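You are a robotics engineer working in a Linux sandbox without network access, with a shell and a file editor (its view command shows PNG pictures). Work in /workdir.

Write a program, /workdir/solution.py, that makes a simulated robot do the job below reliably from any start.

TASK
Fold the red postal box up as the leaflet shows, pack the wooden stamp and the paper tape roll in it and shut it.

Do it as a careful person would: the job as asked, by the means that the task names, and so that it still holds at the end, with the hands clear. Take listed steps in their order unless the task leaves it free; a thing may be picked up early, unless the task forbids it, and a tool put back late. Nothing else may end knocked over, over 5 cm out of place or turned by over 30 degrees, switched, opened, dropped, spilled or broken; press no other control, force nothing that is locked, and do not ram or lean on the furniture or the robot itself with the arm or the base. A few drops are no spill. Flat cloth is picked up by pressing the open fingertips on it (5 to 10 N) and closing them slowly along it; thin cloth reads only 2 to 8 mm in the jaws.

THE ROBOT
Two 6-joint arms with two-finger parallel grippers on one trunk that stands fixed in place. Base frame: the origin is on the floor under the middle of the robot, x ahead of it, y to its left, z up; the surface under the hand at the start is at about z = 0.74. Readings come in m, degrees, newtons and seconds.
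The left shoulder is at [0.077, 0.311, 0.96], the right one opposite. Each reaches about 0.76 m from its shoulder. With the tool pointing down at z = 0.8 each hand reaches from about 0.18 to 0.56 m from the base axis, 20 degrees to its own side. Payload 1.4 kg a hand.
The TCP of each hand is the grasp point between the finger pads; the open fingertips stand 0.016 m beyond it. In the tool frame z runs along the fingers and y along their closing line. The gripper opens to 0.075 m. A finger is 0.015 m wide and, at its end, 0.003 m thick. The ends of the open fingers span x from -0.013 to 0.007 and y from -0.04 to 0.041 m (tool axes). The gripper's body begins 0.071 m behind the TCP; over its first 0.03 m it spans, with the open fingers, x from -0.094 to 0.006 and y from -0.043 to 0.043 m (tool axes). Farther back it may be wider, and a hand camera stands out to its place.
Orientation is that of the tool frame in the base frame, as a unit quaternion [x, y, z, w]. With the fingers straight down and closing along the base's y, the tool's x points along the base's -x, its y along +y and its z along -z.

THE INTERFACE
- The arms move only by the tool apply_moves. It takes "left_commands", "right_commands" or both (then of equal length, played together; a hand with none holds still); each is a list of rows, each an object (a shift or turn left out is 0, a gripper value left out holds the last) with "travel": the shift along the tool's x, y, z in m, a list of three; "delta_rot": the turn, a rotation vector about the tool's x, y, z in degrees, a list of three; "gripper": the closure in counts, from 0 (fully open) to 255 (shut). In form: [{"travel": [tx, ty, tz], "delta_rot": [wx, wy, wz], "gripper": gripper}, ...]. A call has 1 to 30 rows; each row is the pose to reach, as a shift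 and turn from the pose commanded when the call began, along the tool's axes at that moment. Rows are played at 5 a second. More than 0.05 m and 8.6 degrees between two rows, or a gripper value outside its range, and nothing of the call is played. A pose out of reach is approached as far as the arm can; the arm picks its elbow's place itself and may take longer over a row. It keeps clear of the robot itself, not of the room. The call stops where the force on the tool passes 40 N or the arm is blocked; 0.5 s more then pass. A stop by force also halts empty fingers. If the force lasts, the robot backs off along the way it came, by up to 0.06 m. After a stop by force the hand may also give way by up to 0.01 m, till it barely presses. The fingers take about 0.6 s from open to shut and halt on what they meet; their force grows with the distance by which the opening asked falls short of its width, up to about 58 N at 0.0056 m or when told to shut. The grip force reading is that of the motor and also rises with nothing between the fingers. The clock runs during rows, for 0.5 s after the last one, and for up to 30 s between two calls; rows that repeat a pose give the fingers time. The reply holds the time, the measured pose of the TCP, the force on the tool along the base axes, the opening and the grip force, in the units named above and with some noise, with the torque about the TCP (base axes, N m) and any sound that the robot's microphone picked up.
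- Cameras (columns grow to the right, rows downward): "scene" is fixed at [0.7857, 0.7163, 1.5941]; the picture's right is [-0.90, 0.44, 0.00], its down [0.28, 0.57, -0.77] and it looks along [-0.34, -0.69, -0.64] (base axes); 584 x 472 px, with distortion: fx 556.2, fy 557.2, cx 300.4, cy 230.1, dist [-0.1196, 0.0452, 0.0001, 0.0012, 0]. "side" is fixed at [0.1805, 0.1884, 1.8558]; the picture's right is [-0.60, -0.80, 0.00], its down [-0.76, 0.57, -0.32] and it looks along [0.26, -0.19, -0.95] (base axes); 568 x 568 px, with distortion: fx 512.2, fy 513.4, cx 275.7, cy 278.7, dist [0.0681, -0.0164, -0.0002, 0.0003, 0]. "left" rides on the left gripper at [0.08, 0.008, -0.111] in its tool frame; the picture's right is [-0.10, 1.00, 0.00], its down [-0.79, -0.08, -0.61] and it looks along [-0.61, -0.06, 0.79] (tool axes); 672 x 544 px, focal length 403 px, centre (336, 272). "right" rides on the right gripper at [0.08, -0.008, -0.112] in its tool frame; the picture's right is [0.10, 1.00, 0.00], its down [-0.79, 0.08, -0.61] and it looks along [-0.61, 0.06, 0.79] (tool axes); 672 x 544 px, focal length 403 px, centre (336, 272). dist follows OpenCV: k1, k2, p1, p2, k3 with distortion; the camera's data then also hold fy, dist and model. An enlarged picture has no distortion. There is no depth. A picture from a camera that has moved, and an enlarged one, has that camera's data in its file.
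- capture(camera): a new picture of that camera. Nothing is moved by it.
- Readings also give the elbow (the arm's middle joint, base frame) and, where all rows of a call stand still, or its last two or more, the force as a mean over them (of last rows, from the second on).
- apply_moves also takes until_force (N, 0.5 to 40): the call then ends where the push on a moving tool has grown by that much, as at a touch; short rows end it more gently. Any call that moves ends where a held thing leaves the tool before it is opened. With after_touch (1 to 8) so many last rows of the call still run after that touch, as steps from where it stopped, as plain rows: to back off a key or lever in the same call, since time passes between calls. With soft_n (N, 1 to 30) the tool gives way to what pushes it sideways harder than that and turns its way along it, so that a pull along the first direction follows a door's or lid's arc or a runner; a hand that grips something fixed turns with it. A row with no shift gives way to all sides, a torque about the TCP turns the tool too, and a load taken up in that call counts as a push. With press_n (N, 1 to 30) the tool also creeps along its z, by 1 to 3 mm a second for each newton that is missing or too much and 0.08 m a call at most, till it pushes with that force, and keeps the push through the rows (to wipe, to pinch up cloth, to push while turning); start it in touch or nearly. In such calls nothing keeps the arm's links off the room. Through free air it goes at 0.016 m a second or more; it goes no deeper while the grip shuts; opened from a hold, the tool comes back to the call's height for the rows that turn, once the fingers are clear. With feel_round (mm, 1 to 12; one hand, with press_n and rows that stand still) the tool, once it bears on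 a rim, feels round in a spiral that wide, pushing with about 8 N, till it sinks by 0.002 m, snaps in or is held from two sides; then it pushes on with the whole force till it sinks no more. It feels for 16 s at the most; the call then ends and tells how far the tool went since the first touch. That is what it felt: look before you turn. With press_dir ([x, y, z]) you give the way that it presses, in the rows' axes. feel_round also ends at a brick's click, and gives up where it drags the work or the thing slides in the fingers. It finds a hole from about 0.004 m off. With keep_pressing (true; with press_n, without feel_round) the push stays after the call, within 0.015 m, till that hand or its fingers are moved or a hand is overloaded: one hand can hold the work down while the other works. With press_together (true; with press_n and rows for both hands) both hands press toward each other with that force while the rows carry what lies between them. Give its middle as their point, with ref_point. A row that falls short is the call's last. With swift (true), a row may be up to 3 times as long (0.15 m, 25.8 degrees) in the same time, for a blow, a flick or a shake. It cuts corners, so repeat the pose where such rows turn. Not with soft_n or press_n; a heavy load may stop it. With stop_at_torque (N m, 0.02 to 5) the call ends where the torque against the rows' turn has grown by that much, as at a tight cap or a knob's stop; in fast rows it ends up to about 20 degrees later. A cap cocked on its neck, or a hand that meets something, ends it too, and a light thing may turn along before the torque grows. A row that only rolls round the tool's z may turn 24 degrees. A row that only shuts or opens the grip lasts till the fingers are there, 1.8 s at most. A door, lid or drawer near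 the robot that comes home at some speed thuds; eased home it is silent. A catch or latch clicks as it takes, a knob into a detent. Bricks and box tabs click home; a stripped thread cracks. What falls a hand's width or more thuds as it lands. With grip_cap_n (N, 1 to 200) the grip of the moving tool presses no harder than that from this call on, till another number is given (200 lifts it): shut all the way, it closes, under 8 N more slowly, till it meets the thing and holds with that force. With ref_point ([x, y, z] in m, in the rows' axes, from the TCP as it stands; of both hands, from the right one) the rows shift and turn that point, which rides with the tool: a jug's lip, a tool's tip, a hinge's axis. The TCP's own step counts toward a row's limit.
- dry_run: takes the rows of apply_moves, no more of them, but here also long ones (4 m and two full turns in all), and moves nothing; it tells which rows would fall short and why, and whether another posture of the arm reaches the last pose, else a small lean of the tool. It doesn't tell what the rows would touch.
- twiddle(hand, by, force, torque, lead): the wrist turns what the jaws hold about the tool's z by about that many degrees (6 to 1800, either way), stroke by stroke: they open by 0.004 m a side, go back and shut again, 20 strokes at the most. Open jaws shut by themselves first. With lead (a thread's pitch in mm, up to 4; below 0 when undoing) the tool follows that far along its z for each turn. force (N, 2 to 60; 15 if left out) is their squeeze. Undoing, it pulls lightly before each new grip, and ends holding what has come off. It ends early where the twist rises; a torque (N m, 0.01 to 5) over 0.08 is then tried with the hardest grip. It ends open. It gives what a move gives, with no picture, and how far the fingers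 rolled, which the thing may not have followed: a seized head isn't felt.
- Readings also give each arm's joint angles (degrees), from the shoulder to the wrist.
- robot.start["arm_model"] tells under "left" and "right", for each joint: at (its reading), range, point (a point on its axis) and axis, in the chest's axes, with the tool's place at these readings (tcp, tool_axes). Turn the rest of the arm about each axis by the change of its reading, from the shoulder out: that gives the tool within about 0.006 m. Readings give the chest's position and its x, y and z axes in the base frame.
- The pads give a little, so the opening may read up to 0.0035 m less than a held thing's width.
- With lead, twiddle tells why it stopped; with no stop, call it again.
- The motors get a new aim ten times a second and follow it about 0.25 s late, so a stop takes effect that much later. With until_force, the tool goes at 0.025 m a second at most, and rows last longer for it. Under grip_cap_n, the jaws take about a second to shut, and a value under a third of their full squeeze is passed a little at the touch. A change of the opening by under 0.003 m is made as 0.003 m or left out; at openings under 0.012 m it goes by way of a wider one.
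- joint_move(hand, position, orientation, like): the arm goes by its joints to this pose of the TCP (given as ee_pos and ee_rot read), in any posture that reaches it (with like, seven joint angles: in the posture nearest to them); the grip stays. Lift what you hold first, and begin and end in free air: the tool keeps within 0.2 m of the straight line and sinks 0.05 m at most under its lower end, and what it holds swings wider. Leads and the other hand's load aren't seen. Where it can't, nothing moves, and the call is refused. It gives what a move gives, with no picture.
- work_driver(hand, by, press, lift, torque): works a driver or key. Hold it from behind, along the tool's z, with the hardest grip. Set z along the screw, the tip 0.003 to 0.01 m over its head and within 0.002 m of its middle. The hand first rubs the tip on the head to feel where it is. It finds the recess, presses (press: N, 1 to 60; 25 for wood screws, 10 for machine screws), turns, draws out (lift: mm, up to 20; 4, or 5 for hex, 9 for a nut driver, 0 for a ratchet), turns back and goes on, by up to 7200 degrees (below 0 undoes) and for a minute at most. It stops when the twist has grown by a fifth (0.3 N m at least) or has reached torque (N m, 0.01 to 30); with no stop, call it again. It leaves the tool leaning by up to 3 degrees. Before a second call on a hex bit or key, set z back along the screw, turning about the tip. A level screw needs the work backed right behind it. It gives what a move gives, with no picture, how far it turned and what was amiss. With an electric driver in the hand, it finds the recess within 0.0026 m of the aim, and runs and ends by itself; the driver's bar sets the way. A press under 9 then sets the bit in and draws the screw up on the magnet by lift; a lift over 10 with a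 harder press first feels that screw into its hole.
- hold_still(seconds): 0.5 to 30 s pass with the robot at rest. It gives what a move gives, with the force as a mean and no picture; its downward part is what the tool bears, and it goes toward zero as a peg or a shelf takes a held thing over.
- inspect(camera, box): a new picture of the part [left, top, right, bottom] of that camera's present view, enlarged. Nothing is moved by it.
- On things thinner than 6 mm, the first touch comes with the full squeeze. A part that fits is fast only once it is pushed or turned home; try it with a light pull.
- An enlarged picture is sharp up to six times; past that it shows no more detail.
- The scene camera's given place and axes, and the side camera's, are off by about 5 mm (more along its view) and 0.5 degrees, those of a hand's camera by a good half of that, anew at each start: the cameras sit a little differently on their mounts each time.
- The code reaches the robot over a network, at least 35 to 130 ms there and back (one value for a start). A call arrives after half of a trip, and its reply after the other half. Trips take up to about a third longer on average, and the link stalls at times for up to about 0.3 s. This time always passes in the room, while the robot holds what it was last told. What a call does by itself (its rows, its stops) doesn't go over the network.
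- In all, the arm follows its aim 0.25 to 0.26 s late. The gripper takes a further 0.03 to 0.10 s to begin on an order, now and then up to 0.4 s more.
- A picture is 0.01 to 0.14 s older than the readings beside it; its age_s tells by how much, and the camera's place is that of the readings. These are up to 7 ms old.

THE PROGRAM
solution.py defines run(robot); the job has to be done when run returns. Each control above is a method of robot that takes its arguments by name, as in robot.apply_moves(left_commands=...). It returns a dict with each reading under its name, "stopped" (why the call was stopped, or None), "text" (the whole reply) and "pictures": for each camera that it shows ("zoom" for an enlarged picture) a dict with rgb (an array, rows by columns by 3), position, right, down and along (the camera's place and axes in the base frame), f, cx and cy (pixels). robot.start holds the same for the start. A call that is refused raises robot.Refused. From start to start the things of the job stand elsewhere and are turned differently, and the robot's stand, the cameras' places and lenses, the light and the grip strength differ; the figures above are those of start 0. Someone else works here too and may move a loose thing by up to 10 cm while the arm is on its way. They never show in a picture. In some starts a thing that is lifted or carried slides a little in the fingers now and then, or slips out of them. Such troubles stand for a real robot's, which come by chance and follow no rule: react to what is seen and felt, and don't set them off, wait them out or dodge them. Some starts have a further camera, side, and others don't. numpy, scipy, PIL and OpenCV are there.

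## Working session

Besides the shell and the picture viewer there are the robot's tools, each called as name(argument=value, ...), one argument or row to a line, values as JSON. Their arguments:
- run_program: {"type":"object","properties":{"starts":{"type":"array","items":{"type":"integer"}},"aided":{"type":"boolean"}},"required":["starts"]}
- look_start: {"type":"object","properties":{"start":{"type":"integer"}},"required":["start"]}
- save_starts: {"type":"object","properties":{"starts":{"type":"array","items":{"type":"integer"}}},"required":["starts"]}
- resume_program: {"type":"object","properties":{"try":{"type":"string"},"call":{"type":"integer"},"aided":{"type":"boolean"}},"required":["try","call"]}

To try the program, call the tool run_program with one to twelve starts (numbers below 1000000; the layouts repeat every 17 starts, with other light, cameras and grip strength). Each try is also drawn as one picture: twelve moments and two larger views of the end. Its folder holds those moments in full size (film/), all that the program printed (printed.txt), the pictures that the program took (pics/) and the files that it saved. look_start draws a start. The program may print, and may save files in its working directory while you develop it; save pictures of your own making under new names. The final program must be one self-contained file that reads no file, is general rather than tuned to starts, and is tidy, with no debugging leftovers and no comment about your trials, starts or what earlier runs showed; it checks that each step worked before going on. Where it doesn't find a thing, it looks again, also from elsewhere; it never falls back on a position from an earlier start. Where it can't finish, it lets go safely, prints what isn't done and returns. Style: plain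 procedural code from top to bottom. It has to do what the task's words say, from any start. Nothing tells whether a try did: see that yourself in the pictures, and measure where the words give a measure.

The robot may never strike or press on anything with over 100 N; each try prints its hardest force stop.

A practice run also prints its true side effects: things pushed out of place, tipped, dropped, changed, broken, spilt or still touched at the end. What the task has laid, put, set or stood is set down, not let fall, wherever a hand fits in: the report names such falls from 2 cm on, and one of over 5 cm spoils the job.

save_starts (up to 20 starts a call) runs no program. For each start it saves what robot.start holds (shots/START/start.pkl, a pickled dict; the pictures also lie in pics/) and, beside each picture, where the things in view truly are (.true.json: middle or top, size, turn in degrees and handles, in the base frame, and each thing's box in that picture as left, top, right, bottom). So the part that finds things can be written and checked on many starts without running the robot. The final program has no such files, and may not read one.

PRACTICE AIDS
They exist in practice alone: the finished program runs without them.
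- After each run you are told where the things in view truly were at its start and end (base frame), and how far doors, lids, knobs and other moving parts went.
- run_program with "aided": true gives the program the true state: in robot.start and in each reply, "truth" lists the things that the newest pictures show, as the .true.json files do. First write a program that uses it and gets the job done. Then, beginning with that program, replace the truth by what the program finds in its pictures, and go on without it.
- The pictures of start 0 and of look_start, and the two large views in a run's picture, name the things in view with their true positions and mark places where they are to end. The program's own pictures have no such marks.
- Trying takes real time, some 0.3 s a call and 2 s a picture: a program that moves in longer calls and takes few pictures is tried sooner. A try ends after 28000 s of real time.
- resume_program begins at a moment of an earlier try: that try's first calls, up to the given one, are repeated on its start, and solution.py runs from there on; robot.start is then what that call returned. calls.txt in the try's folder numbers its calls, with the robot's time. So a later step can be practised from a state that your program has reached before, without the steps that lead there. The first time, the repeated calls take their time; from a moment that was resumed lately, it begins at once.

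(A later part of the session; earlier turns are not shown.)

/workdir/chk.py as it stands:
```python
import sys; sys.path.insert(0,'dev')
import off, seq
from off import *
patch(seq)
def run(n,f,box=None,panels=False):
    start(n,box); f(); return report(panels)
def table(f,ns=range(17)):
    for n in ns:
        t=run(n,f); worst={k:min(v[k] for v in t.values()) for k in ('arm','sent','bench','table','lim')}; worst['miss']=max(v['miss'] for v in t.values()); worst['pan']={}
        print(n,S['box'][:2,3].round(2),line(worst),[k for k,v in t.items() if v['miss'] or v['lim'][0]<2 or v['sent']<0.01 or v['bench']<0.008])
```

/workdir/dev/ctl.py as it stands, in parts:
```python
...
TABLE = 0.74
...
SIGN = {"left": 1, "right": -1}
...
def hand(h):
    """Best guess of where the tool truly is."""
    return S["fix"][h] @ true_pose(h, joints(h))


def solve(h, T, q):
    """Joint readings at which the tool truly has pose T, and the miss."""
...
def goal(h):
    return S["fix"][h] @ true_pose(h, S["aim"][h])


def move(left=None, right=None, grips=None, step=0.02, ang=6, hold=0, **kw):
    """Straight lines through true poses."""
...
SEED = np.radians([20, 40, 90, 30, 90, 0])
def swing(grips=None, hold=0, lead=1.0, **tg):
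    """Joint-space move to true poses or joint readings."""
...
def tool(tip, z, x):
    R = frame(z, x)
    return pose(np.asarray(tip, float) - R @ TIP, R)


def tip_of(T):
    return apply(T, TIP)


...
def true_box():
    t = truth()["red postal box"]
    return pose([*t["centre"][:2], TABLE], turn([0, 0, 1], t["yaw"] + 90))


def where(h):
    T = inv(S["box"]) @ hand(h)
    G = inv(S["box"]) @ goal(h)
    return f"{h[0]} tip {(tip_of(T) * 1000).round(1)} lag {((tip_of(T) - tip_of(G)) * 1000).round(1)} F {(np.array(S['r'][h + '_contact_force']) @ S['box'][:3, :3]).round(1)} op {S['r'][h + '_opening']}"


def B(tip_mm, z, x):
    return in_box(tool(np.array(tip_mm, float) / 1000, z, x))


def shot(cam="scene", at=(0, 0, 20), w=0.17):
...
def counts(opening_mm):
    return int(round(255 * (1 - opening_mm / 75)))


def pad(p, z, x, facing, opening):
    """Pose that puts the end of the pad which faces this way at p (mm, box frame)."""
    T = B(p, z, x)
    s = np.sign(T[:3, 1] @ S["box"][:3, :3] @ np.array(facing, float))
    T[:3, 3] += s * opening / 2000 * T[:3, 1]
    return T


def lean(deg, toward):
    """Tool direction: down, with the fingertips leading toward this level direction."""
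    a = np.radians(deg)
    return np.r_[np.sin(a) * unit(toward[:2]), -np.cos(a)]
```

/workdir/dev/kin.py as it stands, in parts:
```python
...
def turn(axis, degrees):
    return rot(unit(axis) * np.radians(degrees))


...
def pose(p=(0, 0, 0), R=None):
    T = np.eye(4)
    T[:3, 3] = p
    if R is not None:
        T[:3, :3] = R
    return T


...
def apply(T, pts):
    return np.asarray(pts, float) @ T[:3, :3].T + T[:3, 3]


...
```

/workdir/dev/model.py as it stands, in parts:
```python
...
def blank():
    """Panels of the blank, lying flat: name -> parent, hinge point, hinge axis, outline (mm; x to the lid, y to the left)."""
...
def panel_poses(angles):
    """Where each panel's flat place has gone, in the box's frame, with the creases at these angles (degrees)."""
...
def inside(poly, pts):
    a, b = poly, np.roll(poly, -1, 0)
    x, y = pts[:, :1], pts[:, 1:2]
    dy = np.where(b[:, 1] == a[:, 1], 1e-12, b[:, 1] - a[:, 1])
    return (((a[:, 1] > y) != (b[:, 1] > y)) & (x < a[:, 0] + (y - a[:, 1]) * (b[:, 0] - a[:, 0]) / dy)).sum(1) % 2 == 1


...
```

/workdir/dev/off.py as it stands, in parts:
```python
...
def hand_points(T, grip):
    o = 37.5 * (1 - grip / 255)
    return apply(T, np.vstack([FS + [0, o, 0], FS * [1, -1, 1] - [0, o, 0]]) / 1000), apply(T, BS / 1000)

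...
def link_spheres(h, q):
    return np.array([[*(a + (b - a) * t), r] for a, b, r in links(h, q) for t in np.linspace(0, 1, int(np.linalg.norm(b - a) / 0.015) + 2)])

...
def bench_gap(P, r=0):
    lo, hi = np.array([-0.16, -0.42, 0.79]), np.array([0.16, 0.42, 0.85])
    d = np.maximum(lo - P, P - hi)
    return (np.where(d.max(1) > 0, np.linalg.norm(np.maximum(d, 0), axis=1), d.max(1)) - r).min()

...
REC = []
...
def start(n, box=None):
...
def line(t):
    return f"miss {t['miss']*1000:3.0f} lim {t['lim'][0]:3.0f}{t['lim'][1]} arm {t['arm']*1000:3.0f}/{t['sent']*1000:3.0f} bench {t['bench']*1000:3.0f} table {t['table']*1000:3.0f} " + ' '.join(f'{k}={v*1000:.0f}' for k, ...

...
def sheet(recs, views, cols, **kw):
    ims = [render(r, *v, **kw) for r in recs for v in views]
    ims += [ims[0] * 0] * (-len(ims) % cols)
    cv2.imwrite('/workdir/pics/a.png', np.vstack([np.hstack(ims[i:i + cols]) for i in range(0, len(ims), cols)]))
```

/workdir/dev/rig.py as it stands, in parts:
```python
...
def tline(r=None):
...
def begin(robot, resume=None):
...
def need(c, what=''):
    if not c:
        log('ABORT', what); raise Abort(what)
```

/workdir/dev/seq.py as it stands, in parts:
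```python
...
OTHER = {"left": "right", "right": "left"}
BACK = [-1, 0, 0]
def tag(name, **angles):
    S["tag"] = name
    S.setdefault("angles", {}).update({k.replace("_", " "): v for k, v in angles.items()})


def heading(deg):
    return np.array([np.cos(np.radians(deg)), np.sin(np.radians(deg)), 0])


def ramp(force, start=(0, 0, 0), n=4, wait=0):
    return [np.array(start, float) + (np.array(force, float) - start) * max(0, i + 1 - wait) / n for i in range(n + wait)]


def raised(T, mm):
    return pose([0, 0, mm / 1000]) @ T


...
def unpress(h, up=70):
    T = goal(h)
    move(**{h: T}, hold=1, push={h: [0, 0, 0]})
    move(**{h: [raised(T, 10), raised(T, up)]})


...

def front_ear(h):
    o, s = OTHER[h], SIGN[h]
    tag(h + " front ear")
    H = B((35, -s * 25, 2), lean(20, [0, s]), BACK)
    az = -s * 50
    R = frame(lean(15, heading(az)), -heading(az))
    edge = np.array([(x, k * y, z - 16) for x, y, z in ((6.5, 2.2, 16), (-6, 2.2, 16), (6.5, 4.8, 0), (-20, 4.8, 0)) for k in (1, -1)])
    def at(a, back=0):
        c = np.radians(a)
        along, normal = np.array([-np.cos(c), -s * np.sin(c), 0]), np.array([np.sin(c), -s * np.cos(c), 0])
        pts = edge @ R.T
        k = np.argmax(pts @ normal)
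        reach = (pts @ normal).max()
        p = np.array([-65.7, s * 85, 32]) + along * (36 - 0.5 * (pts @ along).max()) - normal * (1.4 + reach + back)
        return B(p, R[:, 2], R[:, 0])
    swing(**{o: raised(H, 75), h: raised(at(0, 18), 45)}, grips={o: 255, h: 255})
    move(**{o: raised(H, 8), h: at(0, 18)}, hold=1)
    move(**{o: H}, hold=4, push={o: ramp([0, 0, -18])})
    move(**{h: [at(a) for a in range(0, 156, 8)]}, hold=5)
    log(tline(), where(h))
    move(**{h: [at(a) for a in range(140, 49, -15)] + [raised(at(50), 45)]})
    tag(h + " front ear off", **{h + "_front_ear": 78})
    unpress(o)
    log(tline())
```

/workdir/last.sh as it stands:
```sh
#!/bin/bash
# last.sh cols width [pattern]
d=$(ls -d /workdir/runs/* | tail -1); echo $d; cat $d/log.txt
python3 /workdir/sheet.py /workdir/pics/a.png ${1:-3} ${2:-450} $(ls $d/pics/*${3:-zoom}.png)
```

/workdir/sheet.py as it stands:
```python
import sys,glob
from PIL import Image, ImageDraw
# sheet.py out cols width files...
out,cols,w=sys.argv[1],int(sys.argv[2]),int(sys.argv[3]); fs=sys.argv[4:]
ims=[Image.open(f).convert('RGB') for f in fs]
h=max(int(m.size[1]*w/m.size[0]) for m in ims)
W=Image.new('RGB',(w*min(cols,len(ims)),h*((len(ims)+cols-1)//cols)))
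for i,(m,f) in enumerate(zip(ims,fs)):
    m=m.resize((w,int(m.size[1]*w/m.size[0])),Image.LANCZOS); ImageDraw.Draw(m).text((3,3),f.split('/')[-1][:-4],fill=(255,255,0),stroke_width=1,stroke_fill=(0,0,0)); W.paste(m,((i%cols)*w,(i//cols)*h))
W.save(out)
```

resume_program(
  try="009_start0",
  call=36,
  aided=true,
)

```text
start 0: the program ran to its end; ended at 156 s after 39 calls; force stops 0; side effects: none; picture: runs/024_start0/film.png
truly, at the start (base frame, m): red postal box middle [0.389, -0.012, 0.741], turned -97.0 degrees; wooden stamp middle [0.374, 0.184, 0.749], turned -5.0 degrees; red postal box inside top [0.391, -0.012, 0.743], turned -97.0 degrees; paper tape roll middle [0.388, -0.258, 0.749], turned 84.0 degrees; red postal box right side middle [0.375, -0.117, 0.741], turned to -0.0 degrees (shut 90.0, open 0.0); red postal box right front ear middle [0.281, -0.104, 0.741], turned to -0.0 degrees (shut 90.0, open 0.0); red postal box right back ear middle [0.467, -0.128, 0.741], turned to 0.0 degrees (shut 90.0, open 0.0); red postal box front wall middle [0.296, 0.0, 0.741], turned to -0.0 degrees (shut 90.0, open 0.0); red postal box wall top middle [0.269, 0.003, 0.741], turned to -0.0 degrees (shut 90.0, open 0.0); red postal box back wall middle [0.481, -0.024, 0.741], turned to -0.0 degrees (shut 90.0, open 0.0); red postal box right lid wing middle [0.559, -0.13, 0.741], turned to 0.0 degrees (shut 90.0, open 0.0); red postal box inner wall middle [0.242, 0.007, 0.741], turned to 0.0 degrees (shut 90.0, open 0.0); red postal box lid middle [0.569, -0.035, 0.741], turned to 0.0 degrees (shut 90.0, open 0.0); red postal box left side middle [0.402, 0.093, 0.741], turned to -0.0 degrees (shut 90.0, open 0.0); red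 postal box left front ear middle [0.308, 0.105, 0.741], turned to -0.0 degrees (shut 90.0, open 0.0); red postal box left back ear middle [0.494, 0.081, 0.741], turned to 0.0 degrees (shut 90.0, open 0.0)
truly, at the end (base frame, m): red postal box middle [0.389, -0.01, 0.741], turned -97.0 degrees; wooden stamp middle [0.374, 0.184, 0.749], turned -5.0 degrees; red postal box inside top [0.391, -0.011, 0.743], turned -97.0 degrees; paper tape roll middle [0.388, -0.258, 0.749], turned 84.0 degrees; red postal box left front ear middle [0.306, 0.087, 0.765], turned to 0.9 degrees (shut 90.0, open 0.0); red postal box right side middle [0.378, -0.096, 0.765], turned to 78.3 degrees (shut 90.0, open 0.0); red postal box right back ear middle [0.47, -0.108, 0.765], turned to -1.0 degrees (shut 90.0, open 0.0); red postal box back wall middle [0.482, -0.022, 0.742], turned to 0.0 degrees (shut 90.0, open 0.0); red postal box front wall middle [0.297, 0.002, 0.742], turned to 0.0 degrees (shut 90.0, open 0.0); red postal box wall top middle [0.27, 0.005, 0.742], turned to 0.4 degrees (shut 90.0, open 0.0); red postal box left side middle [0.4, 0.075, 0.765], turned to 78.3 degrees (shut 90.0, open 0.0); red postal box inner wall middle [0.243, 0.009, 0.742], turned to 1.3 degrees (shut 90.0, open 0.0); red postal box left back ear middle [0.492, 0.064, 0.765], turned to -1.1 degrees (shut 90.0, open 0.0); red postal box right front ear middle [0.284, -0.083, 0.765], turned to 0.9 degrees (shut 90.0, open 0.0); red postal box lid middle [0.569, -0.034, 0.742], turned to -0.1 degrees (shut 90.0, open 0.0); red postal box right lid wing middle [0.56, -0.128, 0.742], turned to -0.0 degrees (shut 90.0, open 0.0)
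truly, parts that move: red postal box right side turns from 90 (shut) to 0 (open) degrees: -0 at the start, -0 to 136.1 on the way, 78.3 at the end; red postal box right front ear turns from 90 (shut) to 0 (open) degrees: -0 at the start, -3.3 to 9.9 on the way, 0.9 at the end; red postal box right back ear turns from 90 (shut) to 0 (open) degrees: 0 at the start, -3.3 to 0.1 on the way, -1 at the end; red postal box front wall turns from 90 (shut) to 0 (open) degrees: -0 at the start, -1.9 to 0.8 on the way, 0 at the end; red postal box wall top turns from 90 (shut) to 0 (open) degrees: -0 at the start, -0 to 0.8 on the way, 0.4 at the end; red postal box back wall turns from 90 (shut) to 0 (open) degrees: -0 at the start, -0 to 0.6 on the way, 0 at the end; red postal box right lid wing turns from 90 (shut) to 0 (open) degrees: 0 at the start, 0 to 0 on the way, -0 at the end; red postal box inner wall turns from 90 (shut) to 0 (open) degrees: 0 at the start, 0 to 1.4 on the way, 1.3 at the end
```

```bash
cd /workdir; ./last.sh 3 450
```

```text
/workdir/runs/024_start0
[40] l tip [-11.1  18.6  -1.5] lag [-6.1  0.6 -3.5] F [ 1.2  7.6 21.6] op 0.0 r tip [  -1.9 -100.3    2.5] lag [-1.9  6.8 -0.1] F [ -3.  -13.3   5.1] op 0.043
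[41] box=[0.389, -0.012, 0.741],-7,t0 Rside=11 r tip [ 14.9 -21.4  56.3] lag [14.9 77.3 26.2] F [ 1.4  0.1 -1.6] op 0.042
[42] box=[0.389, -0.012, 0.741],-7,t0 Rside=11 r tip [   0.4 -108.5   12.2] lag [ 0.4 -0.6 -0.3] F [-0.8 -1.6  0.4] op 0.042
[44] box=[0.389, -0.012, 0.741],-7,t0 Rside=136 Rbackear=-3 Rfrontear=-3 r tip [  0.5 -37.6  30.5] lag [ 0.5 -1.7  2.3] F [-3.  -3.2  7.5] op 0.042
[47] box=[0.389, -0.012, 0.741],-7,t0 Rside=78 Rbackear=-1 Rfrontear=-1
[51] r tip [ -8.2 -23.2  -1.5] lag [-3.2 -5.2 -3.5] F [ 1.1 -8.1 26.8] op 0.0 l tip [-0.7 99.7  1.7] lag [-0.7 -7.5 -0.9] F [-3.  15.   5.7] op 0.0427
[52] box=[0.389, -0.012, 0.741],-7,t0 Rside=78 Lside=46 Rfrontear=-1 Rbackear=-1 l tip [ 7.2 22.5 58.6] lag [  7.2 -76.1  28.6] F [-0.5  0.2 -0.2] op 0.0416
[53] box=[0.389, -0.012, 0.741],-7,t0 Lside=41 Rside=78 Rfrontear=-1 Rbackear=-1 l tip [ -0.5 109.8  10.8] lag [-0.5  2.  -1.7] F [-1.2  0.9  0.5] op 0.0416
[55] box=[0.389, -0.012, 0.741],-7,t0 Lside=136 Rside=78 Lbackear=-3 Lfrontear=-3 Rfrontear=-1 Rbackear=-1 l tip [-0.2 35.1 33.3] lag [-0.2 -0.8  5.2] F [-1.3  2.2  5.8] op 0.0416
[58] box=[0.389, -0.011, 0.741],-7,t0 Lside=78 Rside=78 Lfrontear=-1 Lbackear=-1 Rfrontear=-1 Rbackear=-1
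[63] box=[0.389, -0.011, 0.742],-7,t1 Rfrontear=10 Lside=78 backwall=1 Lbackear=-1 Rside=108 frontwall=-2 walltop=1 innerwall=1 Rbackear=-1 Lfrontear=-1 r tip [-76.  -78.7  28.5] lag [-30.5 -15.5  -3.5] F [-5.4 -2.7  3.4] op 0.0
[66] box=[0.389, -0.011, 0.742],-7,t0 Rfrontear=1 Lside=78 Lbackear=-1 Rside=78 innerwall=1 Rbackear=-1 Lfrontear=-1
[71] box=[0.389, -0.011, 0.741],-7,t0 Lfrontear=1 Rside=78 Lside=114 Rbackear=-1 walltop=1 innerwall=1 Lbackear=-1 Rfrontear=1 l tip [-56.6  74.1  28.7] lag [-11.1  10.9  -3.3] F [-2.1  2.9  1.4] op 0.0
[74] box=[0.389, -0.01, 0.741],-7,t0 Lfrontear=1 Rside=78 Rbackear=-1 Lside=78 innerwall=1 Lbackear=-1 Rfrontear=1
```

```bash
cd /workdir; python3 - <<'E'
s=open('dev/seq.py').read()
s=s[:s.index('def front_ear')]
s+='''def on_panel(name, angles, tip, z, x):
    """Tool pose that rides on a panel; tip (mm), z and x are given as the panel lay in the flat blank."""
    return S["box"] @ panel_poses(angles)[name] @ tool(np.array([*tip, 1.4][:3]) / 1000, [*z, 0][:3], [*x, 0][:3])


def reaches(h, T, margin=4):
    q, miss = solve(h, T, SEED)
    lo, hi = ARM[h]["range"].T
    m = np.radians(margin)
    return miss < 1e-4 and np.all((q > lo + m) & (q < hi - m)) and q[2] > 0.3


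def backed(T, mm):
    return T @ pose([0, 0, -mm / 1000])


def wall_pose(h, u=20, angle=80):
    s = SIGN[h]
    return on_panel(h + " side", {h + " side": angle}, (u, s * 103), (0, -s), (-1, 0))


def ear(h, end):
    o, s = OTHER[h], SIGN[h]
    e = -1 if end == "front" else 1
    name = f"{h} {end} ear"
    tag(name)
    H = wall_pose(o, -10 if e > 0 else 15)
    def at(a):
        return on_panel(name, {h + " side": 81, name: a}, (e * 100, s * 104), (0, -s), (-e, 0))
    first = next((a for a in range(0, 50, 5) if reaches(h, at(a))), 50)
    last = next(a for a in range(140, 50, -5) if reaches(h, at(a)))
    log('ear range', first, last)
    E = pose(at(first / 2)[:3, 3], at(first)[:3, :3])
    swing(**{o: backed(H, 55), h: backed(E, 55)}, grips={o: counts(30), h: counts(30 + first * 0.6)})
    move(**{o: H, h: E}, hold=1)
    move(**{o: H}, grips={o: 255}, hold=3)
    move(**{h: at(first)}, grips={h: 255}, hold=4)
    log(tline(), where(o), where(h))
    move(**{h: [at(a) for a in np.linspace(first, 70, 8)]}, ang=12, hold=1)
    log(tline(), where(o), where(h))
    move(**{h: [at(a) for a in np.linspace(70, last, 10)]}, ang=12, hold=5)
    log(tline(), where(o), where(h))
    move(**{h: [at(a) for a in np.linspace(last, 72, 9)]}, ang=12, hold=1)
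    move(**{h: at(72), o: H}, grips={h: counts(22), o: counts(30)}, hold=3)
    tag(name + " off", **{name: 72})
    move(**{h: backed(at(72), 55), o: backed(H, 55)})
    log(tline())
'''
open('dev/seq.py','w').write(s)
E
cat > e8.py <<'E'
from chk import *
def f():
    S['angles']={'left side':78,'right side':78}
    seq.ear('right','front'); seq.ear('left','front')
for k,t in run(0,f,panels=True).items(): print(k,t['rows'],line(t))
table(f)
E
python3 e8.py
```

```text
right front ear 84 miss   0 lim   4r6 arm  41/ 41 bench  15 table  92 l:left side=-1 r:right front ear=0
right front ear off 4 miss   0 lim  33l4 arm  62/ 62 bench  95 table 128 
left front ear 82 miss   0 lim   6l6 arm   2/  2 bench  35 table  92 l:left front ear=1 r:right side=-1
left front ear off 4 miss   0 lim  42r4 arm  66/ 66 bench  94 table 128 
0 [ 0.39 -0.01] miss   0 lim   4r6 arm   2/  2 bench  15 table  92  ['left front ear']
1 [ 0.32 -0.01] miss   0 lim   4r6 arm  -6/ -6 bench -30 table  92  ['right front ear', 'left front ear']
2 [0.41 0.01] miss   0 lim   4l6 arm  17/ 17 bench  32 table  92  []
3 [0.33 0.02] miss   0 lim   4l6 arm   4/  4 bench -30 table  92  ['right front ear', 'left front ear']
4 [ 0.45 -0.01] miss   0 lim   1r6 arm  20/ 20 bench  61 table  92  ['right front ear']
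5 [ 0.38 -0.  ] miss   0 lim   7r6 arm  10/ 10 bench  -2 table  92  ['left front ear']
6 [ 0.4  -0.04] miss   0 lim   6r6 arm  19/ 19 bench  13 table  92  []
7 [ 0.34 -0.13] miss  33 lim   0r6 arm  24/ 24 bench -29 table  92  ['right front ear', 'left front ear']
8 [ 0.36 -0.02] miss   0 lim   6r6 arm   2/  2 bench -16 table  92  ['right front ear', 'left front ear']
9 [ 0.45 -0.04] miss   0 lim   4l3 arm   3/  3 bench  63 table  92  ['left front ear']
10 [0.39 0.02] miss   0 lim   3r6 arm  15/ 15 bench   7 table  92  ['left front ear']
11 [ 0.36 -0.07] miss   0 lim   4l6 arm   4/  4 bench -11 table  92  ['right front ear', 'left front ear']
12 [ 0.38 -0.19] miss  63 lim   0r6 arm  25/ 25 bench   0 table  92  ['right front ear', 'left front ear']
13 [0.44 0.01] miss   0 lim   2l6 arm  10/ 10 bench  64 table  92  ['left front ear']
14 [0.3 0. ] miss   0 lim   5r6 arm -11/-11 bench -30 table  92  ['right front ear', 'left front ear']
15 [ 0.46 -0.05] miss  33 lim   0r6 arm  23/ 23 bench  64 table  92  ['right front ear']
16 [ 0.38 -0.12] miss  41 lim  -9l3 arm   6/  6 bench -21 table  89  ['right front ear', 'right front ear off', 'left front ear']
```

```bash
cd /workdir; python3 - <<'E'
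s=open('dev/seq.py').read()
s=s[:s.index('def ear(')]
s+='''def finger_skin():
    """Points on one finger (m, tool frame), its pad in the plane y = 0."""
    pts = []
    for d in np.arange(0, 70, 1.5):
        far, thick = np.interp(d, [0, 26, 44, 69], [-6, -30, -46, -94]), np.interp(d, [0, 26, 44, 69], [2.2, 6.5, 15, 27])
        pts += [(x, y, 16 - d) for x in np.linspace(far, 6.5, 8 + int(d / 3)) for y in (0, thick)]
    return np.array(pts) / 1000


SKIN = finger_skin()


def touching(name, angles, T, opening=0, fingers=(1, -1), face=-1):
    """T, shifted along the panel's normal till the fingers just touch its outer (-1) or inner (1) face."""
    P = S["box"] @ panel_poses(angles)[name]
    pts = apply(inv(P) @ T, np.vstack([(SKIN + [0, opening / 2000, 0]) * [1, k, 1] for k in fingers]))
    depth = -face * (pts[inside(PANELS[name][3], pts[:, :2]), 2] - HALF)
    return pose(face * P[:3, 2] * (depth.max() + HALF)) @ T


def spot(name, angles, flat):
    """Place (mm, box frame) of a point given as it lay in the flat blank."""
    return apply(panel_poses(angles)[name], np.array([*flat, 1.4][:3]) / 1000) * 1000


def ear(h, end):
    o, s = OTHER[h], SIGN[h]
    e = -1 if end == "front" else 1
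    name = f"{h} {end} ear"
    tag(name)
    H = B((-35 * e, -s * 28, 2), lean(20, [0, s]), BACK)
    def at(a, clear=0):
        angles = {h + " side": np.interp(a, [0, 20, 90, 130], [78, 84, 80, 76]), name: a}
        ahead = np.array([-e * np.sin(np.radians(a)), -s * np.cos(np.radians(a)), 0])
        p = spot(name, angles, (e * 108, s * np.interp(a, [20, 90], [93, 112])))
        T = touching(name, angles, B(p, lean(22, ahead), -heading(s * 52)))
        return pose(-S["box"][:3, :3] @ ahead * clear / 1000) @ T
    swing(**{o: raised(H, 75), h: raised(at(0, 20), 55)}, grips={o: 255, h: 255})
    move(**{o: raised(H, 8), h: at(0, 12)}, hold=1)
    move(**{o: H}, hold=4, push={o: ramp([0, 0, -18])})
    for a0, a1 in ((0, 30), (30, 60), (60, 100), (100, 145)):
        move(**{h: [at(a) for a in np.arange(a0, a1 + 1, 5)]}, hold=2)
        log(a1, tline(), where(h))
    move(**{h: [at(a) for a in range(130, 59, -10)] + [at(60, 3), raised(at(60, 3), 40)]})
    tag(name + " off", **{name: 72})
    unpress(o)
    log(tline())
'''
open('dev/seq.py','w').write(s)
E
cat > e8.py <<'E'
from chk import *
def f():
    S['angles']={'left side':78,'right side':78}
    seq.ear('right','front'); seq.ear('left','front')
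for k,t in run(0,f,panels=True).items(): print(k,t['rows'],line(t))
for b in ((.345,0,0),(.39,0,0),(.42,0,0)):
    print(b)
    for k,t in run(0,f,box=b).items(): print(k,t['rows'],line(t))
run(0,f)
R=[r for r in REC if r['last']]
sheet([R[i] for i in (2,3,4,5,6)],[(180,25),(180,89)],4,size=330,span=0.45,centre=(-30,0,70))
E
python3 e8.py
```

```text
right front ear 88 miss   0 lim  10r6 arm  18/ 18 bench  27 table  46 r:right front ear=-1 l:base=-1
right front ear off 10 miss   0 lim  16r6 arm  93/ 93 bench  60 table  61 l:base=-1
left front ear 80 miss   0 lim  20l3 arm  18/ 20 bench  26 table  46 l:left front ear=-1 r:base=-1
left front ear off 6 miss   0 lim  24l3 arm  91/ 91 bench  60 table  61 r:base=-1
(0.345, 0, 0)
right front ear 88 miss   0 lim   7r3 arm  18/ 19 bench   7 table  46 
right front ear off 10 miss   0 lim  15r3 arm  93/ 93 bench  35 table  61 
left front ear 80 miss   0 lim   7l3 arm  18/ 19 bench   7 table  46 
left front ear off 6 miss   0 lim  15l3 arm  91/ 91 bench  35 table  61 
(0.39, 0, 0)
right front ear 84 miss   0 lim  16r3 arm  18/ 20 bench  25 table  46 
right front ear off 6 miss   0 lim  22r3 arm  91/ 91 bench  60 table  61 
left front ear 82 miss   0 lim  16l3 arm  18/ 20 bench  27 table  46 
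left front ear off 10 miss   0 lim  22l3 arm  93/ 93 bench  60 table  61 
(0.42, 0, 0)
right front ear 84 miss   0 lim  21l4 arm  18/ 22 bench  51 table  46 
right front ear off 6 miss   0 lim  27r3 arm  91/ 91 bench  75 table  61 
left front ear 82 miss   0 lim  23l3 arm  18/ 23 bench  52 table  46 
left front ear off 10 miss   0 lim  27l3 arm  93/ 93 bench  75 table  61 
```

View /workdir/pics/a.png

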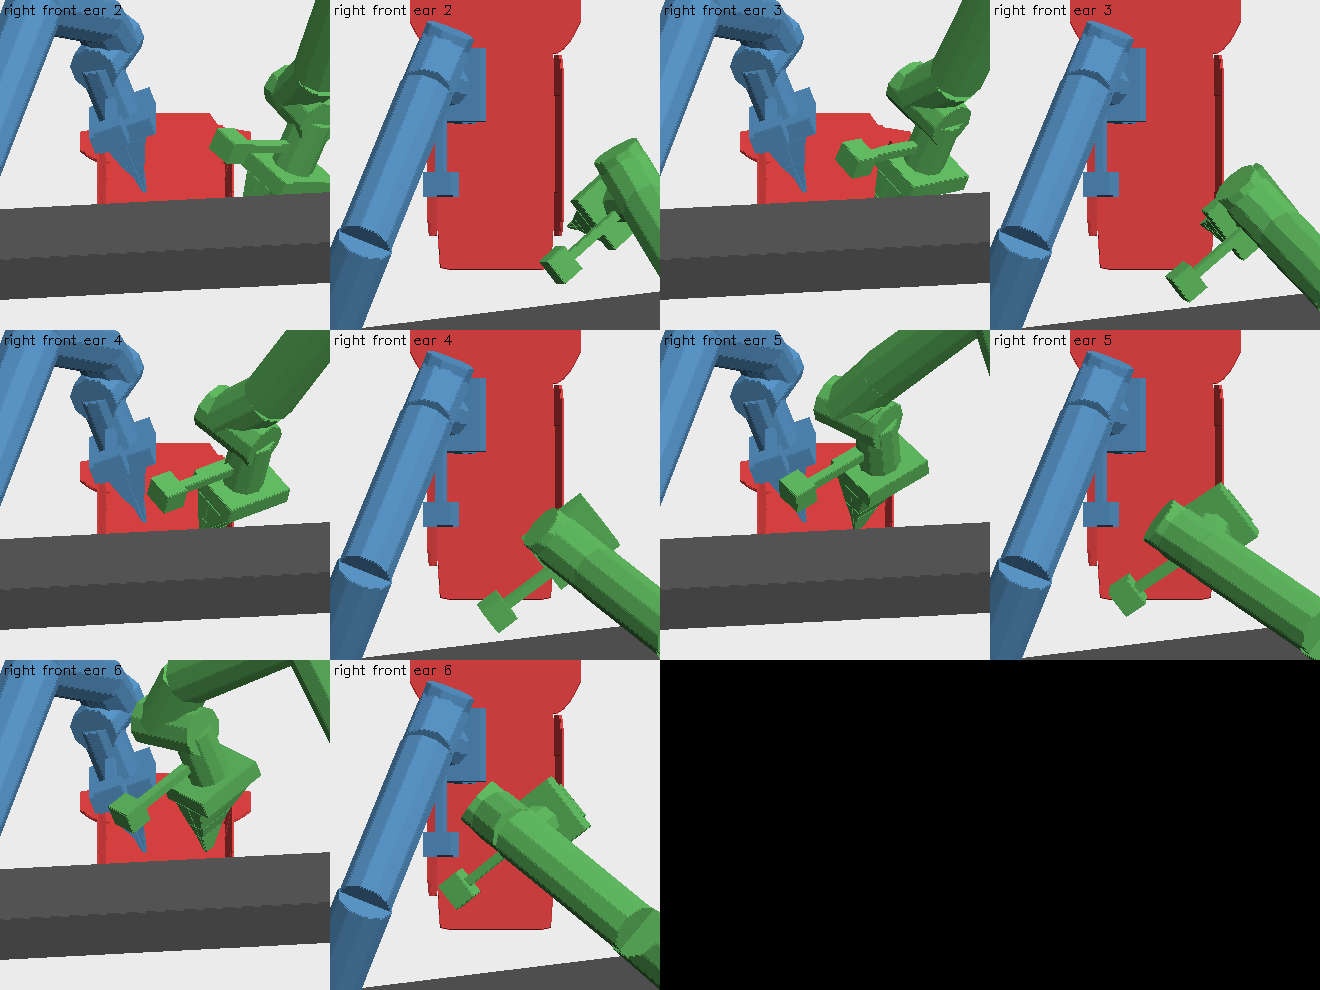

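```bash
cd /workdir; cat > solution.py <<'E'
import sys; sys.path.insert(0,'/workdir/dev')
from seq import *
def run(robot):
    begin(robot,(24,58))
    try:
        ear('right','front'); ear('left','front'); shot()
    except Abort:
        shot()
E
```

```text
(no output)
```

resume_program(
  try="024_start0",
  call=58,
  aided=true,
)

```text
start 0: the program ran to its end; ended at 167 s after 21 calls; force stops 0; side effects: none; picture: runs/025_start0/film.png
truly, at the start (base frame, m): red postal box middle [0.389, -0.012, 0.741], turned -97.0 degrees; wooden stamp middle [0.374, 0.184, 0.749], turned -5.0 degrees; red postal box inside top [0.391, -0.012, 0.743], turned -97.0 degrees; paper tape roll middle [0.388, -0.258, 0.749], turned 84.0 degrees; red postal box right side middle [0.375, -0.117, 0.741], turned to -0.0 degrees (shut 90.0, open 0.0); red postal box right front ear middle [0.281, -0.104, 0.741], turned to -0.0 degrees (shut 90.0, open 0.0); red postal box right back ear middle [0.467, -0.128, 0.741], turned to 0.0 degrees (shut 90.0, open 0.0); red postal box front wall middle [0.296, 0.0, 0.741], turned to -0.0 degrees (shut 90.0, open 0.0); red postal box wall top middle [0.269, 0.003, 0.741], turned to -0.0 degrees (shut 90.0, open 0.0); red postal box back wall middle [0.481, -0.024, 0.741], turned to -0.0 degrees (shut 90.0, open 0.0); red postal box right lid wing middle [0.559, -0.13, 0.741], turned to 0.0 degrees (shut 90.0, open 0.0); red postal box inner wall middle [0.242, 0.007, 0.741], turned to 0.0 degrees (shut 90.0, open 0.0); red postal box lid middle [0.569, -0.035, 0.741], turned to 0.0 degrees (shut 90.0, open 0.0); red postal box left side middle [0.402, 0.093, 0.741], turned to -0.0 degrees (shut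 90.0, open 0.0); red postal box left front ear middle [0.308, 0.105, 0.741], turned to -0.0 degrees (shut 90.0, open 0.0); red postal box left back ear middle [0.494, 0.081, 0.741], turned to 0.0 degrees (shut 90.0, open 0.0)
truly, at the end (base frame, m): red postal box middle [0.389, -0.011, 0.741], turned -97.0 degrees; wooden stamp middle [0.374, 0.184, 0.749], turned -5.0 degrees; red postal box inside top [0.391, -0.011, 0.743], turned -97.0 degrees; paper tape roll middle [0.388, -0.258, 0.749], turned 84.0 degrees; red postal box left front ear middle [0.322, 0.059, 0.772], turned to 71.9 degrees (shut 90.0, open 0.0); red postal box right side middle [0.378, -0.098, 0.765], turned to 75.4 degrees (shut 90.0, open 0.0); red postal box right back ear middle [0.469, -0.11, 0.765], turned to -1.0 degrees (shut 90.0, open 0.0); red postal box front wall middle [0.296, 0.001, 0.742], turned to 0.0 degrees (shut 90.0, open 0.0); red postal box wall top middle [0.269, 0.004, 0.742], turned to -0.0 degrees (shut 90.0, open 0.0); red postal box back wall middle [0.481, -0.023, 0.742], turned to 0.0 degrees (shut 90.0, open 0.0); red postal box inner wall middle [0.242, 0.008, 0.742], turned to -0.0 degrees (shut 90.0, open 0.0); red postal box left side middle [0.4, 0.076, 0.765], turned to 75.2 degrees (shut 90.0, open 0.0); red postal box right front ear middle [0.308, -0.062, 0.772], turned to 74.0 degrees (shut 90.0, open 0.0); red postal box left back ear middle [0.492, 0.064, 0.765], turned to -1.1 degrees (shut 90.0, open 0.0); red postal box lid middle [0.569, -0.034, 0.742], turned to -0.0 degrees (shut 90.0, open 0.0); red postal box right lid wing middle [0.559, -0.129, 0.742], turned to -0.0 degrees (shut 90.0, open 0.0)
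truly, parts that move: red postal box right side turns from 90 (shut) to 0 (open) degrees: -0 at the start, -0 to 136.1 on the way, 75.4 at the end; red postal box right front ear turns from 90 (shut) to 0 (open) degrees: -0 at the start, -3.3 to 142.4 on the way, 74 at the end; red postal box right back ear turns from 90 (shut) to 0 (open) degrees: 0 at the start, -3.3 to 0.1 on the way, -1 at the end; red postal box front wall turns from 90 (shut) to 0 (open) degrees: -0 at the start, -0 to -0 on the way, 0 at the end; red postal box wall top turns from 90 (shut) to 0 (open) degrees: -0 at the start, -0 to -0 on the way, -0 at the end; red postal box back wall turns from 90 (shut) to 0 (open) degrees: -0 at the start, -0 to 0.2 on the way, 0 at the end; red postal box right lid wing turns from 90 (shut) to 0 (open) degrees: 0 at the start, 0 to 0 on the way, -0 at the end; red postal box inner wall turns from 90 (shut) to 0 (open) degrees: 0 at the start, 0 to 0 on the way, -0 at the end
```

```bash
cd /workdir; ./last.sh 1 600; tail -32 runs/025*/calls.txt | cut -c1-100 | head -12
```

```text
/workdir/runs/025_start0
[62] 30 box=[0.389, -0.011, 0.741],-7,t0 Rfrontear=20 Lside=78 Lbackear=-1 Rside=78 Lfrontear=-1 Rbackear=-1 r tip [-107.4  -71.5   15.2] lag [-2.2 -4.6 -2.1] F [-0.  -1.3 -2.7] op 0.0
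[63] 60 box=[0.389, -0.011, 0.741],-7,t0 Rfrontear=47 Lside=78 Lbackear=-1 Rside=78 Lfrontear=-1 Rbackear=-1 r tip [-94.4 -55.4  26.1] lag [-3.8 -4.7 -2.3] F [ 0.3 -1.5 -2.6] op 0.0
[64] 100 box=[0.389, -0.011, 0.741],-7,t0 Rfrontear=84 Lside=78 Lbackear=-1 Rside=78 Lfrontear=-1 Rbackear=-1 r tip [-75.1 -52.   34.2] lag [-7.5 -7.1 -5.3] F [-1.5 -2.5 -0.3] op 0.0
[65] 145 box=[0.389, -0.011, 0.741],-7,t0 Rfrontear=142 Lside=78 Rside=80 Lbackear=-1 Lfrontear=-1 Rbackear=-1 r tip [-41.4 -60.5  37.5] lag [-5.8 -1.3 -0.8] F [-3.  -1.   0.1] op 0.0
[68] box=[0.389, -0.011, 0.741],-7,t0 Rfrontear=74 Lside=78 Lbackear=-1 Rside=75 Lfrontear=-1 Rbackear=-1
[72] 30 box=[0.389, -0.011, 0.741],-7,t0 Lfrontear=20 Rside=75 Rbackear=-1 Rfrontear=74 Lside=78 Lbackear=-1 l tip [-108.    72.9   14.1] lag [-2.9  6.  -3.2] F [ 1.4  0.9 -1.5] op 0.0
[73] 60 box=[0.389, -0.011, 0.741],-7,t0 Lfrontear=47 Rside=75 Rbackear=-1 Rfrontear=74 Lside=78 Lbackear=-1 l tip [-96.3  55.4  24.3] lag [-5.8  4.8 -4.1] F [ 0.   1.3 -1.2] op 0.0
[74] 100 box=[0.389, -0.011, 0.741],-7,t0 Lfrontear=82 Rside=75 Rbackear=-1 Lside=77 Rfrontear=74 Lbackear=-1 l tip [-77.6  52.2  32.4] lag [-9.9  7.3 -7.1] F [-1.9  2.7  0.7] op 0.0
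[75] 145 box=[0.389, -0.011, 0.741],-7,t0 Lfrontear=138 Rside=75 Lside=79 Rbackear=-1 Rfrontear=74 Lbackear=-1 l tip [-44.5  60.6  36.3] lag [-9.   1.4 -2. ] F [-3.1  0.4  1.1] op 0.0
[78] box=[0.389, -0.011, 0.741],-7,t0 Lfrontear=72 Rside=75 Rbackear=-1 Lside=75 Rfrontear=74 Lbackear=-1
48 94.8 s apply_moves
49 96.4 s apply_moves
50 98.0 s apply_moves
51 100.2 s apply_moves
52 104.6 s apply_moves
53 107.2 s apply_moves
54 113.7 s apply_moves
55 118.2 s hold_still
56 120.5 s apply_moves
57 121.7 s apply_moves
58 123.1 s apply_moves
59 125.4 s apply_moves
```

```bash
cd /workdir; cat > e9.py <<'E'
from chk import *
from seq import *
def roll_pose(h,ug,p0,th,slide,hinge=-69.2):
    s=SIGN[h]; p=np.radians(p0)
    T=on_panel(h+' side',{h+' side':76},(ug,s*103),(np.sin(p),-s*np.cos(p)),(-1,0))
    o=np.array([hinge/1000,0,0]); R=turn([0,-1,0],th)
    return S['box']@pose(o-R@o+[slide/1000,0,0],R)@inv(S['box'])@T
def ev(h,T):
    q,m=solve(h,T,SEED); lo,hi=ARM[h]['range'].T
    mm=np.degrees(np.minimum(q-lo,hi-q))-[0,0,15,0,0,0]
    f,b=hand_points(T,250); L=link_spheres(h,q)
    return f"m{m*1000:.0f} l{mm.min():.0f}j{mm.argmin()+1} b{min(bench_gap(np.vstack([f,b])),bench_gap(L[6:,:3],L[6:,3]))*1000:.0f} t{(b[:,2].min()-TABLE)*1000:.0f}"
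for X in (.345,.39,.45):
  start(0,(X,0,0))
  for ug,p0 in ((45,0),(45,-10),(20,0),(45,15)):
    print(X,ug,p0,' | '.join(f"{th}/{sl}: "+ev('right',roll_pose('right',ug,p0,th,sl)) for th,sl in ((0,0),(30,10),(50,40),(70,60),(80,90))))
print('tail down')
for X in (.30,.33,.36):
  start(0,(X,0,0))
  for ug,p0 in ((45,45),(20,35),(-20,25),(45,30)):
    print(X,ug,p0,' | '.join(f"{th}/{sl}: "+ev('right',roll_pose('right',ug,p0,-th,sl,69.2)) for th,sl in ((0,0),(30,0),(50,-30),(60,-50),(75,-80))))
E
python3 e9.py
```

```text
0.345 45 0 0/0: m0 l52j4 b124 t87 | 30/10: m0 l29j3 b60 t119 | 50/40: m0 l13j3 b28 t91 | 70/60: m0 l-3j3 b15 t52 | 80/90: m6 l-6j3 b34 t29
0.345 45 -10 0/0: m0 l37j4 b125 t70 | 30/10: m0 l40j3 b83 t137 | 50/40: m0 l23j3 b49 t119 | 70/60: m0 l4j3 b9 t78 | 80/90: m0 l-1j3 b25 t54
0.345 20 0 0/0: m0 l56j3 b100 t87 | 30/10: m0 l24j3 b35 t106 | 50/40: m0 l9j3 b11 t72 | 70/60: m0 l-5j3 b9 t28 | 80/90: m61 l-6j3 b-0 t5
0.345 45 15 0/0: m0 l44j3 b89 t83 | 30/10: m0 l15j3 b30 t78 | 50/40: m0 l1j3 b29 t50 | 70/60: m110 l-10j3 b-8 t15 | 80/90: m253 l-15j3 b-34 t-6
0.39 45 0 0/0: m0 l45j4 b127 t87 | 30/10: m0 l39j3 b99 t119 | 50/40: m0 l21j3 b72 t91 | 70/60: m0 l4j3 b60 t52 | 80/90: m0 l2j3 b62 t29
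0.39 45 -10 0/0: m0 l27j4 b113 t70 | 30/10: m0 l51j3 b123 t137 | 50/40: m0 l31j3 b86 t119 | 70/60: m0 l11j3 b54 t78 | 80/90: m0 l6j3 b70 t54
0.39 20 0 0/0: m0 l49j4 b132 t87 | 30/10: m0 l33j3 b74 t106 | 50/40: m0 l17j3 b56 t72 | 70/60: m0 l2j3 b52 t28 | 80/90: m30 l0j4 b38 t5
0.39 45 15 0/0: m0 l56j3 b133 t83 | 30/10: m0 l23j3 b75 t78 | 50/40: m0 l9j3 b74 t50 | 70/60: m76 l-2j3 b27 t15 | 80/90: m230 l-11j3 b-22 t-6
0.45 45 0 0/0: m0 l31j4 b108 t87 | 30/10: m0 l54j3 b146 t119 | 50/40: m0 l33j3 b132 t91 | 70/60: m0 l15j3 b120 t52 | 80/90: m0 l10j4 b88 t29
0.45 45 -10 0/0: m20 l-2j3 b78 t70 | 30/10: m0 l60j4 b141 t137 | 50/40: m0 l45j3 b143 t119 | 70/60: m0 l22j3 b114 t78 | 80/90: m0 l17j3 b130 t54
0.45 20 0 0/0: m0 l38j4 b117 t87 | 30/10: m0 l47j3 b131 t106 | 50/40: m0 l29j3 b116 t72 | 70/60: m0 l13j3 b100 t28 | 80/90: m0 l3j4 b68 t5
0.45 45 15 0/0: m0 l60j4 b129 t83 | 30/10: m0 l37j3 b135 t78 | 50/40: m0 l21j3 b134 t50 | 70/60: m25 l0j4 b59 t15 | 80/90: m152 l0j4 b25 t-6
tail down
0.3 45 45 0/0: m0 l8j3 b2 t26 | 30/0: m0 l38j3 b60 t95 | 50/-30: m0 l50j4 b93 t93 | 60/-50: m0 l39j4 b109 t76 | 75/-80: m0 l24j4 b123 t46
0.3 20 35 0/0: m0 l11j3 b-15 t53 | 30/0: m0 l44j3 b69 t110 | 50/-30: m0 l37j4 b119 t94 | 60/-50: m0 l26j4 b130 t78 | 75/-80: m0 l11j4 b116 t49
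0.3 -20 25 0/0: m0 l12j3 b-29 t78 | 30/0: m0 l47j3 b88 t121 | 50/-30: m0 l24j4 b132 t105 | 60/-50: m0 l13j4 b128 t91 | 75/-80: m18 l0j4 b112 t66
0.3 45 30 0/0: m0 l19j3 b16 t66 | 30/0: m0 l54j3 b95 t97 | 50/-30: m0 l31j4 b128 t65 | 60/-50: m0 l21j4 b119 t46 | 75/-80: m0 l6j4 b103 t14
0.33 45 45 0/0: m0 l14j3 b32 t26 | 30/0: m0 l46j3 b89 t95 | 50/-30: m0 l45j4 b120 t93 | 60/-50: m0 l34j4 b129 t76 | 75/-80: m0 l18j4 b116 t46
0.33 20 35 0/0: m0 l16j3 b15 t53 | 30/0: m0 l52j3 b95 t110 | 50/-30: m0 l32j4 b132 t94 | 60/-50: m0 l20j4 b124 t78 | 75/-80: m0 l3j4 b107 t49
0.33 -20 25 0/0: m0 l17j3 b-8 t78 | 30/0: m0 l46j4 b106 t121 | 50/-30: m0 l19j4 b131 t105 | 60/-50: m0 l7j4 b121 t91 | 75/-80: m71 l0j4 b100 t66
0.33 45 30 0/0: m0 l26j3 b46 t66 | 30/0: m0 l51j4 b123 t97 | 50/-30: m0 l25j4 b121 t65 | 60/-50: m0 l14j4 b110 t46 | 75/-80: m18 l0j4 b91 t14
0.36 45 45 0/0: m0 l19j3 b62 t26 | 30/0: m0 l53j3 b118 t95 | 50/-30: m0 l40j4 b131 t93 | 60/-50: m0 l28j4 b122 t76 | 75/-80: m0 l11j4 b106 t46
0.36 20 35 0/0: m0 l22j3 b45 t53 | 30/0: m0 l54j4 b123 t110 | 50/-30: m0 l27j4 b126 t94 | 60/-50: m0 l14j4 b115 t78 | 75/-80: m36 l0j4 b94 t49
0.36 -20 25 0/0: m0 l23j3 b18 t78 | 30/0: m0 l42j4 b128 t121 | 50/-30: m0 l13j4 b123 t105 | 60/-50: m4 l0j4 b111 t91 | 75/-80: m203 l0j4 b89 t66
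0.36 45 30 0/0: m0 l32j3 b76 t66 | 30/0: m0 l46j4 b132 t97 | 50/-30: m0 l18j4 b112 t65 | 60/-50: m0 l5j4 b98 t46 | 75/-80: m113 l-15j3 b43 t14
```

```bash
cd /workdir; cat >> dev/seq.py <<'E'


def pitched(T, angle, hinge, slide=0):
    """T carried along as the box is tipped about a line across it at u = hinge (mm), nose down for angle > 0."""
    o, R = np.array([hinge / 1000, 0, HALF]), turn([0, -1, 0], angle)
    return S["box"] @ pose(o - R @ o + [slide / 1000, 0, 0], R) @ inv(S["box"]) @ T


def side_grips(u, pitch):
    p = np.radians(pitch)
    return {h: on_panel(h + " side", {h + " side": 76}, (u, SIGN[h] * 102), (np.sin(p), -SIGN[h] * np.cos(p)), (-1, 0)) for h in HANDS}


def take_sides(G):
    swing(**{h: raised(G[h], 55) for h in HANDS}, grips={h: counts(40) for h in HANDS})
    move(**G, hold=2)
    move(**G, grips={h: 255 for h in HANDS}, hold=4)
    log(tline(), where("left"), where("right"))


def leave_sides():
    G = {h: goal(h) for h in HANDS}
    move(**G, grips={h: counts(30) for h in HANDS}, hold=3)
    move(**{h: raised(G[h], 55) for h in HANDS})


def tip_front(top=66, slide=45):
    tag("tip front")
    G = side_grips(45, -5)
    take_sides(G)
    for a0, a1 in ((0, 30), (30, top)):
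        angles = np.linspace(a0, a1, 7)[1:]
        move(**{h: [pitched(G[h], a, -69.2, slide * (a / top) ** 2) for a in angles] for h in HANDS}, push={h: [0, 0, -2.5] for h in HANDS}, hold=3)
        log(tline(), where("left"), where("right"))
    shot(at=(0, 0, 80), w=0.25)
    move(**{h: [pitched(G[h], a, -69.2, slide * (a / top) ** 2) for a in np.linspace(top, 0, 12)] for h in HANDS}, hold=2)
    tag("tip front off", front=31)
    leave_sides()
    log(tline())


def lag(h):
    return (tip_of(goal(h)) - tip_of(hand(h))) @ S["box"][:3, :3] * 1000


def follow(h, poses, forces, grips=None, chunk=5, gain=0.12, limit=5):
    """Push along a path, a few rows at a time, pushing harder where the tool trails."""
    extra = np.zeros(3)
    for i in range(0, len(poses), chunk):
        k = slice(i, i + chunk)
        move(**{h: poses[k]}, push={h: np.array(forces[k]) + extra}, grips=grips and {h: grips[k]}, step=0.05, ang=12)
        extra = np.clip(extra + gain * lag(h), -limit, limit)
        log(tline(), where(h), extra.round(1))


def roll_over(h, rest=31):
    o, s = OTHER[h], SIGN[h]
    tag("front up")
    H = B((42, -s * 28, 2), lean(20, [0, s]), -heading(s * 25))
    v = s * 20
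    def far_tip(u, z, t, op):
        return pad((u, v, z), lean(t, [1, 0]), [0, s, 0], [-1, 0, 0], op)
    def rising(a):
        t, deep = np.interp(a, [30, 60, 90], [5, 15, 20]), np.interp(a, [40, 80], [12, 22])
        c, tt = np.radians(a), np.radians(t)
        e = spot("inner", dict(front=a, top=3, inner=3), (-168.4, 0, 0))
        return far_tip(e[0] + deep * np.sin(tt) - 3.5, e[2] - deep * np.cos(tt), t, 0)
    def over(b, c, op):
        p = spot("inner", dict(front=90, top=b, inner=c), (-148, 0, 0))
        return far_tip(p[0] - 2.2 * (b + c < 90), p[2], np.interp(b + c, [0, 90, 140], [20, 8, 2]), op)
    start = pose(S["box"][:3, :3] @ [-0.008, 0, 0]) @ rising(rest)
    swing(**{o: raised(H, 75), h: raised(start, 60)}, grips={o: 255, h: 255})
    move(**{o: raised(H, 8), h: start}, hold=1)
    move(**{o: H}, hold=4, push={o: ramp([0, 0, -22])})
    A = np.linspace(rest, 90, 10)
    follow(h, [rising(a) for a in A], [3 * np.array([np.sin(np.radians(a)), 0, np.cos(np.radians(a))]) for a in A])
    tag("front over", front=90)
    Bs = np.linspace(10, 90, 10)
    ops = np.interp(Bs, [10, 45, 90], [0, 40, 36])
    follow(h, [over(b, 5, op) for b, op in zip(Bs, ops)], [np.array([5 + 1.5 * np.cos(np.radians(b)), 0, -7 * np.sin(np.radians(b))]) for b in Bs], [counts(op) for op in ops])
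    shot(at=(-30, 0, 40), w=0.14)
    tag("front down", top=90)
    Cs = np.linspace(12, 62, 8)
    ops = 11 + 24 * np.cos(np.radians(Cs))
    follow(h, [over(90, c, op) for c, op in zip(Cs, ops)], [np.array([9, 0, -8 * np.cos(np.radians(c))]) for c in Cs], [counts(op) for op in ops], chunk=4, limit=3)
    shot(at=(-30, 0, 40), w=0.14)
    E = B((-65.8, v, 14), lean(0, [1, 0]), [0, s, 0])
    move(**{h: E}, step=0.003, push={h: [8, 0, -3]}, grips={h: [counts(op) for op in (21, 19, 17, 15)]}, hold=1)
    log(tline(), where(h))
    move(**{h: E}, push={h: [8, 0, -2]}, grips={h: 255}, hold=6)
    log(tline(), where(h), S["r"].get("text", "")[-200:])
    tag("front off", inner=90)
    move(**{h: E}, push={h: [0, 0, 0]}, hold=2)
    move(**{h: E}, grips={h: counts(26)}, hold=3)
    log(tline(), where(h))
    move(**{h: raised(E, 70)})
    unpress(o)
    log(tline())
E
cat > e8.py <<'E'
from chk import *
def f():
    S['angles']={'left side':76,'right side':76,'left front ear':73,'right front ear':73}
    seq.tip_front(); seq.roll_over('right')
for b in ((.345,0,0),(.42,0,0)):
    print(b)
    for k,t in run(0,f,box=b).items(): print(k,t['rows'],line(t))
for k,t in run(0,f,panels=True).items(): print(k,t['rows'],line(t))
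E
python3 e8.py
cat > solution.py <<'E'
import sys; sys.path.insert(0,'/workdir/dev')
from seq import *
def run(robot):
    begin(robot,(25,78))
    try:
        tip_front(); need(ang('front wall')>20)
        S['box']=true_box()
        roll_over('right',ang('front wall')); shot()
    except Abort:
        shot()
E
```

```text
(0.345, 0, 0)
tip front 58 miss   0 lim   2l3 arm 112/112 bench  -5 table  74 
tip front off 8 miss   0 lim  36r4 arm 121/121 bench 131 table  78 
front up 40 miss   0 lim  36r4 arm  18/ 10 bench  -7 table  61 
front over 12 miss   0 lim  49r4 arm  11/-15 bench  57 table  61 
front down 28 miss   0 lim  47r4 arm   8/-35 bench  76 table  61 
front off 26 miss   0 lim  36r4 arm -16/-30 bench  76 table  61 
(0.42, 0, 0)
tip front 58 miss   0 lim  14l3 arm 112/112 bench  67 table  74 
tip front off 8 miss   0 lim  20r4 arm 121/121 bench 111 table  78 
front up 40 miss   0 lim  21l4 arm   1/-10 bench  48 table  61 
front over 12 miss   0 lim  43l4 arm  -5/-33 bench 102 table  61 
front down 28 miss   0 lim  40r4 arm  -5/-45 bench 102 table  61 
front off 26 miss   0 lim  29r4 arm -33/-35 bench 102 table  61 
tip front 62 miss   0 lim   7r3 arm 112/112 bench  26 table  74 l:left side=-1 l:left back ear=-1 r:right side=-1 r:right back ear=-1
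tip front off 10 miss   0 lim  20l4 arm 121/121 bench 112 table  78 
front up 38 miss   0 lim  22l4 arm   2/-23 bench  16 table  61 r:inner=1 l:base=-1
front over 12 miss   0 lim  44l4 arm  -2/-38 bench  97 table  61 l:base=-1 r:top=4 r:inner=-0 r:front=3
front down 22 miss   0 lim  43r4 arm   1/-52 bench 105 table  61 l:base=-1 r:front=-1 r:top=-1 r:inner=-1 r:right front ear=5
front off 18 miss   0 lim  32r4 arm -35/-42 bench 105 table  61 l:base=-1 r:front=-1 r:top=-1 r:inner=-1 r:right front ear=1
```

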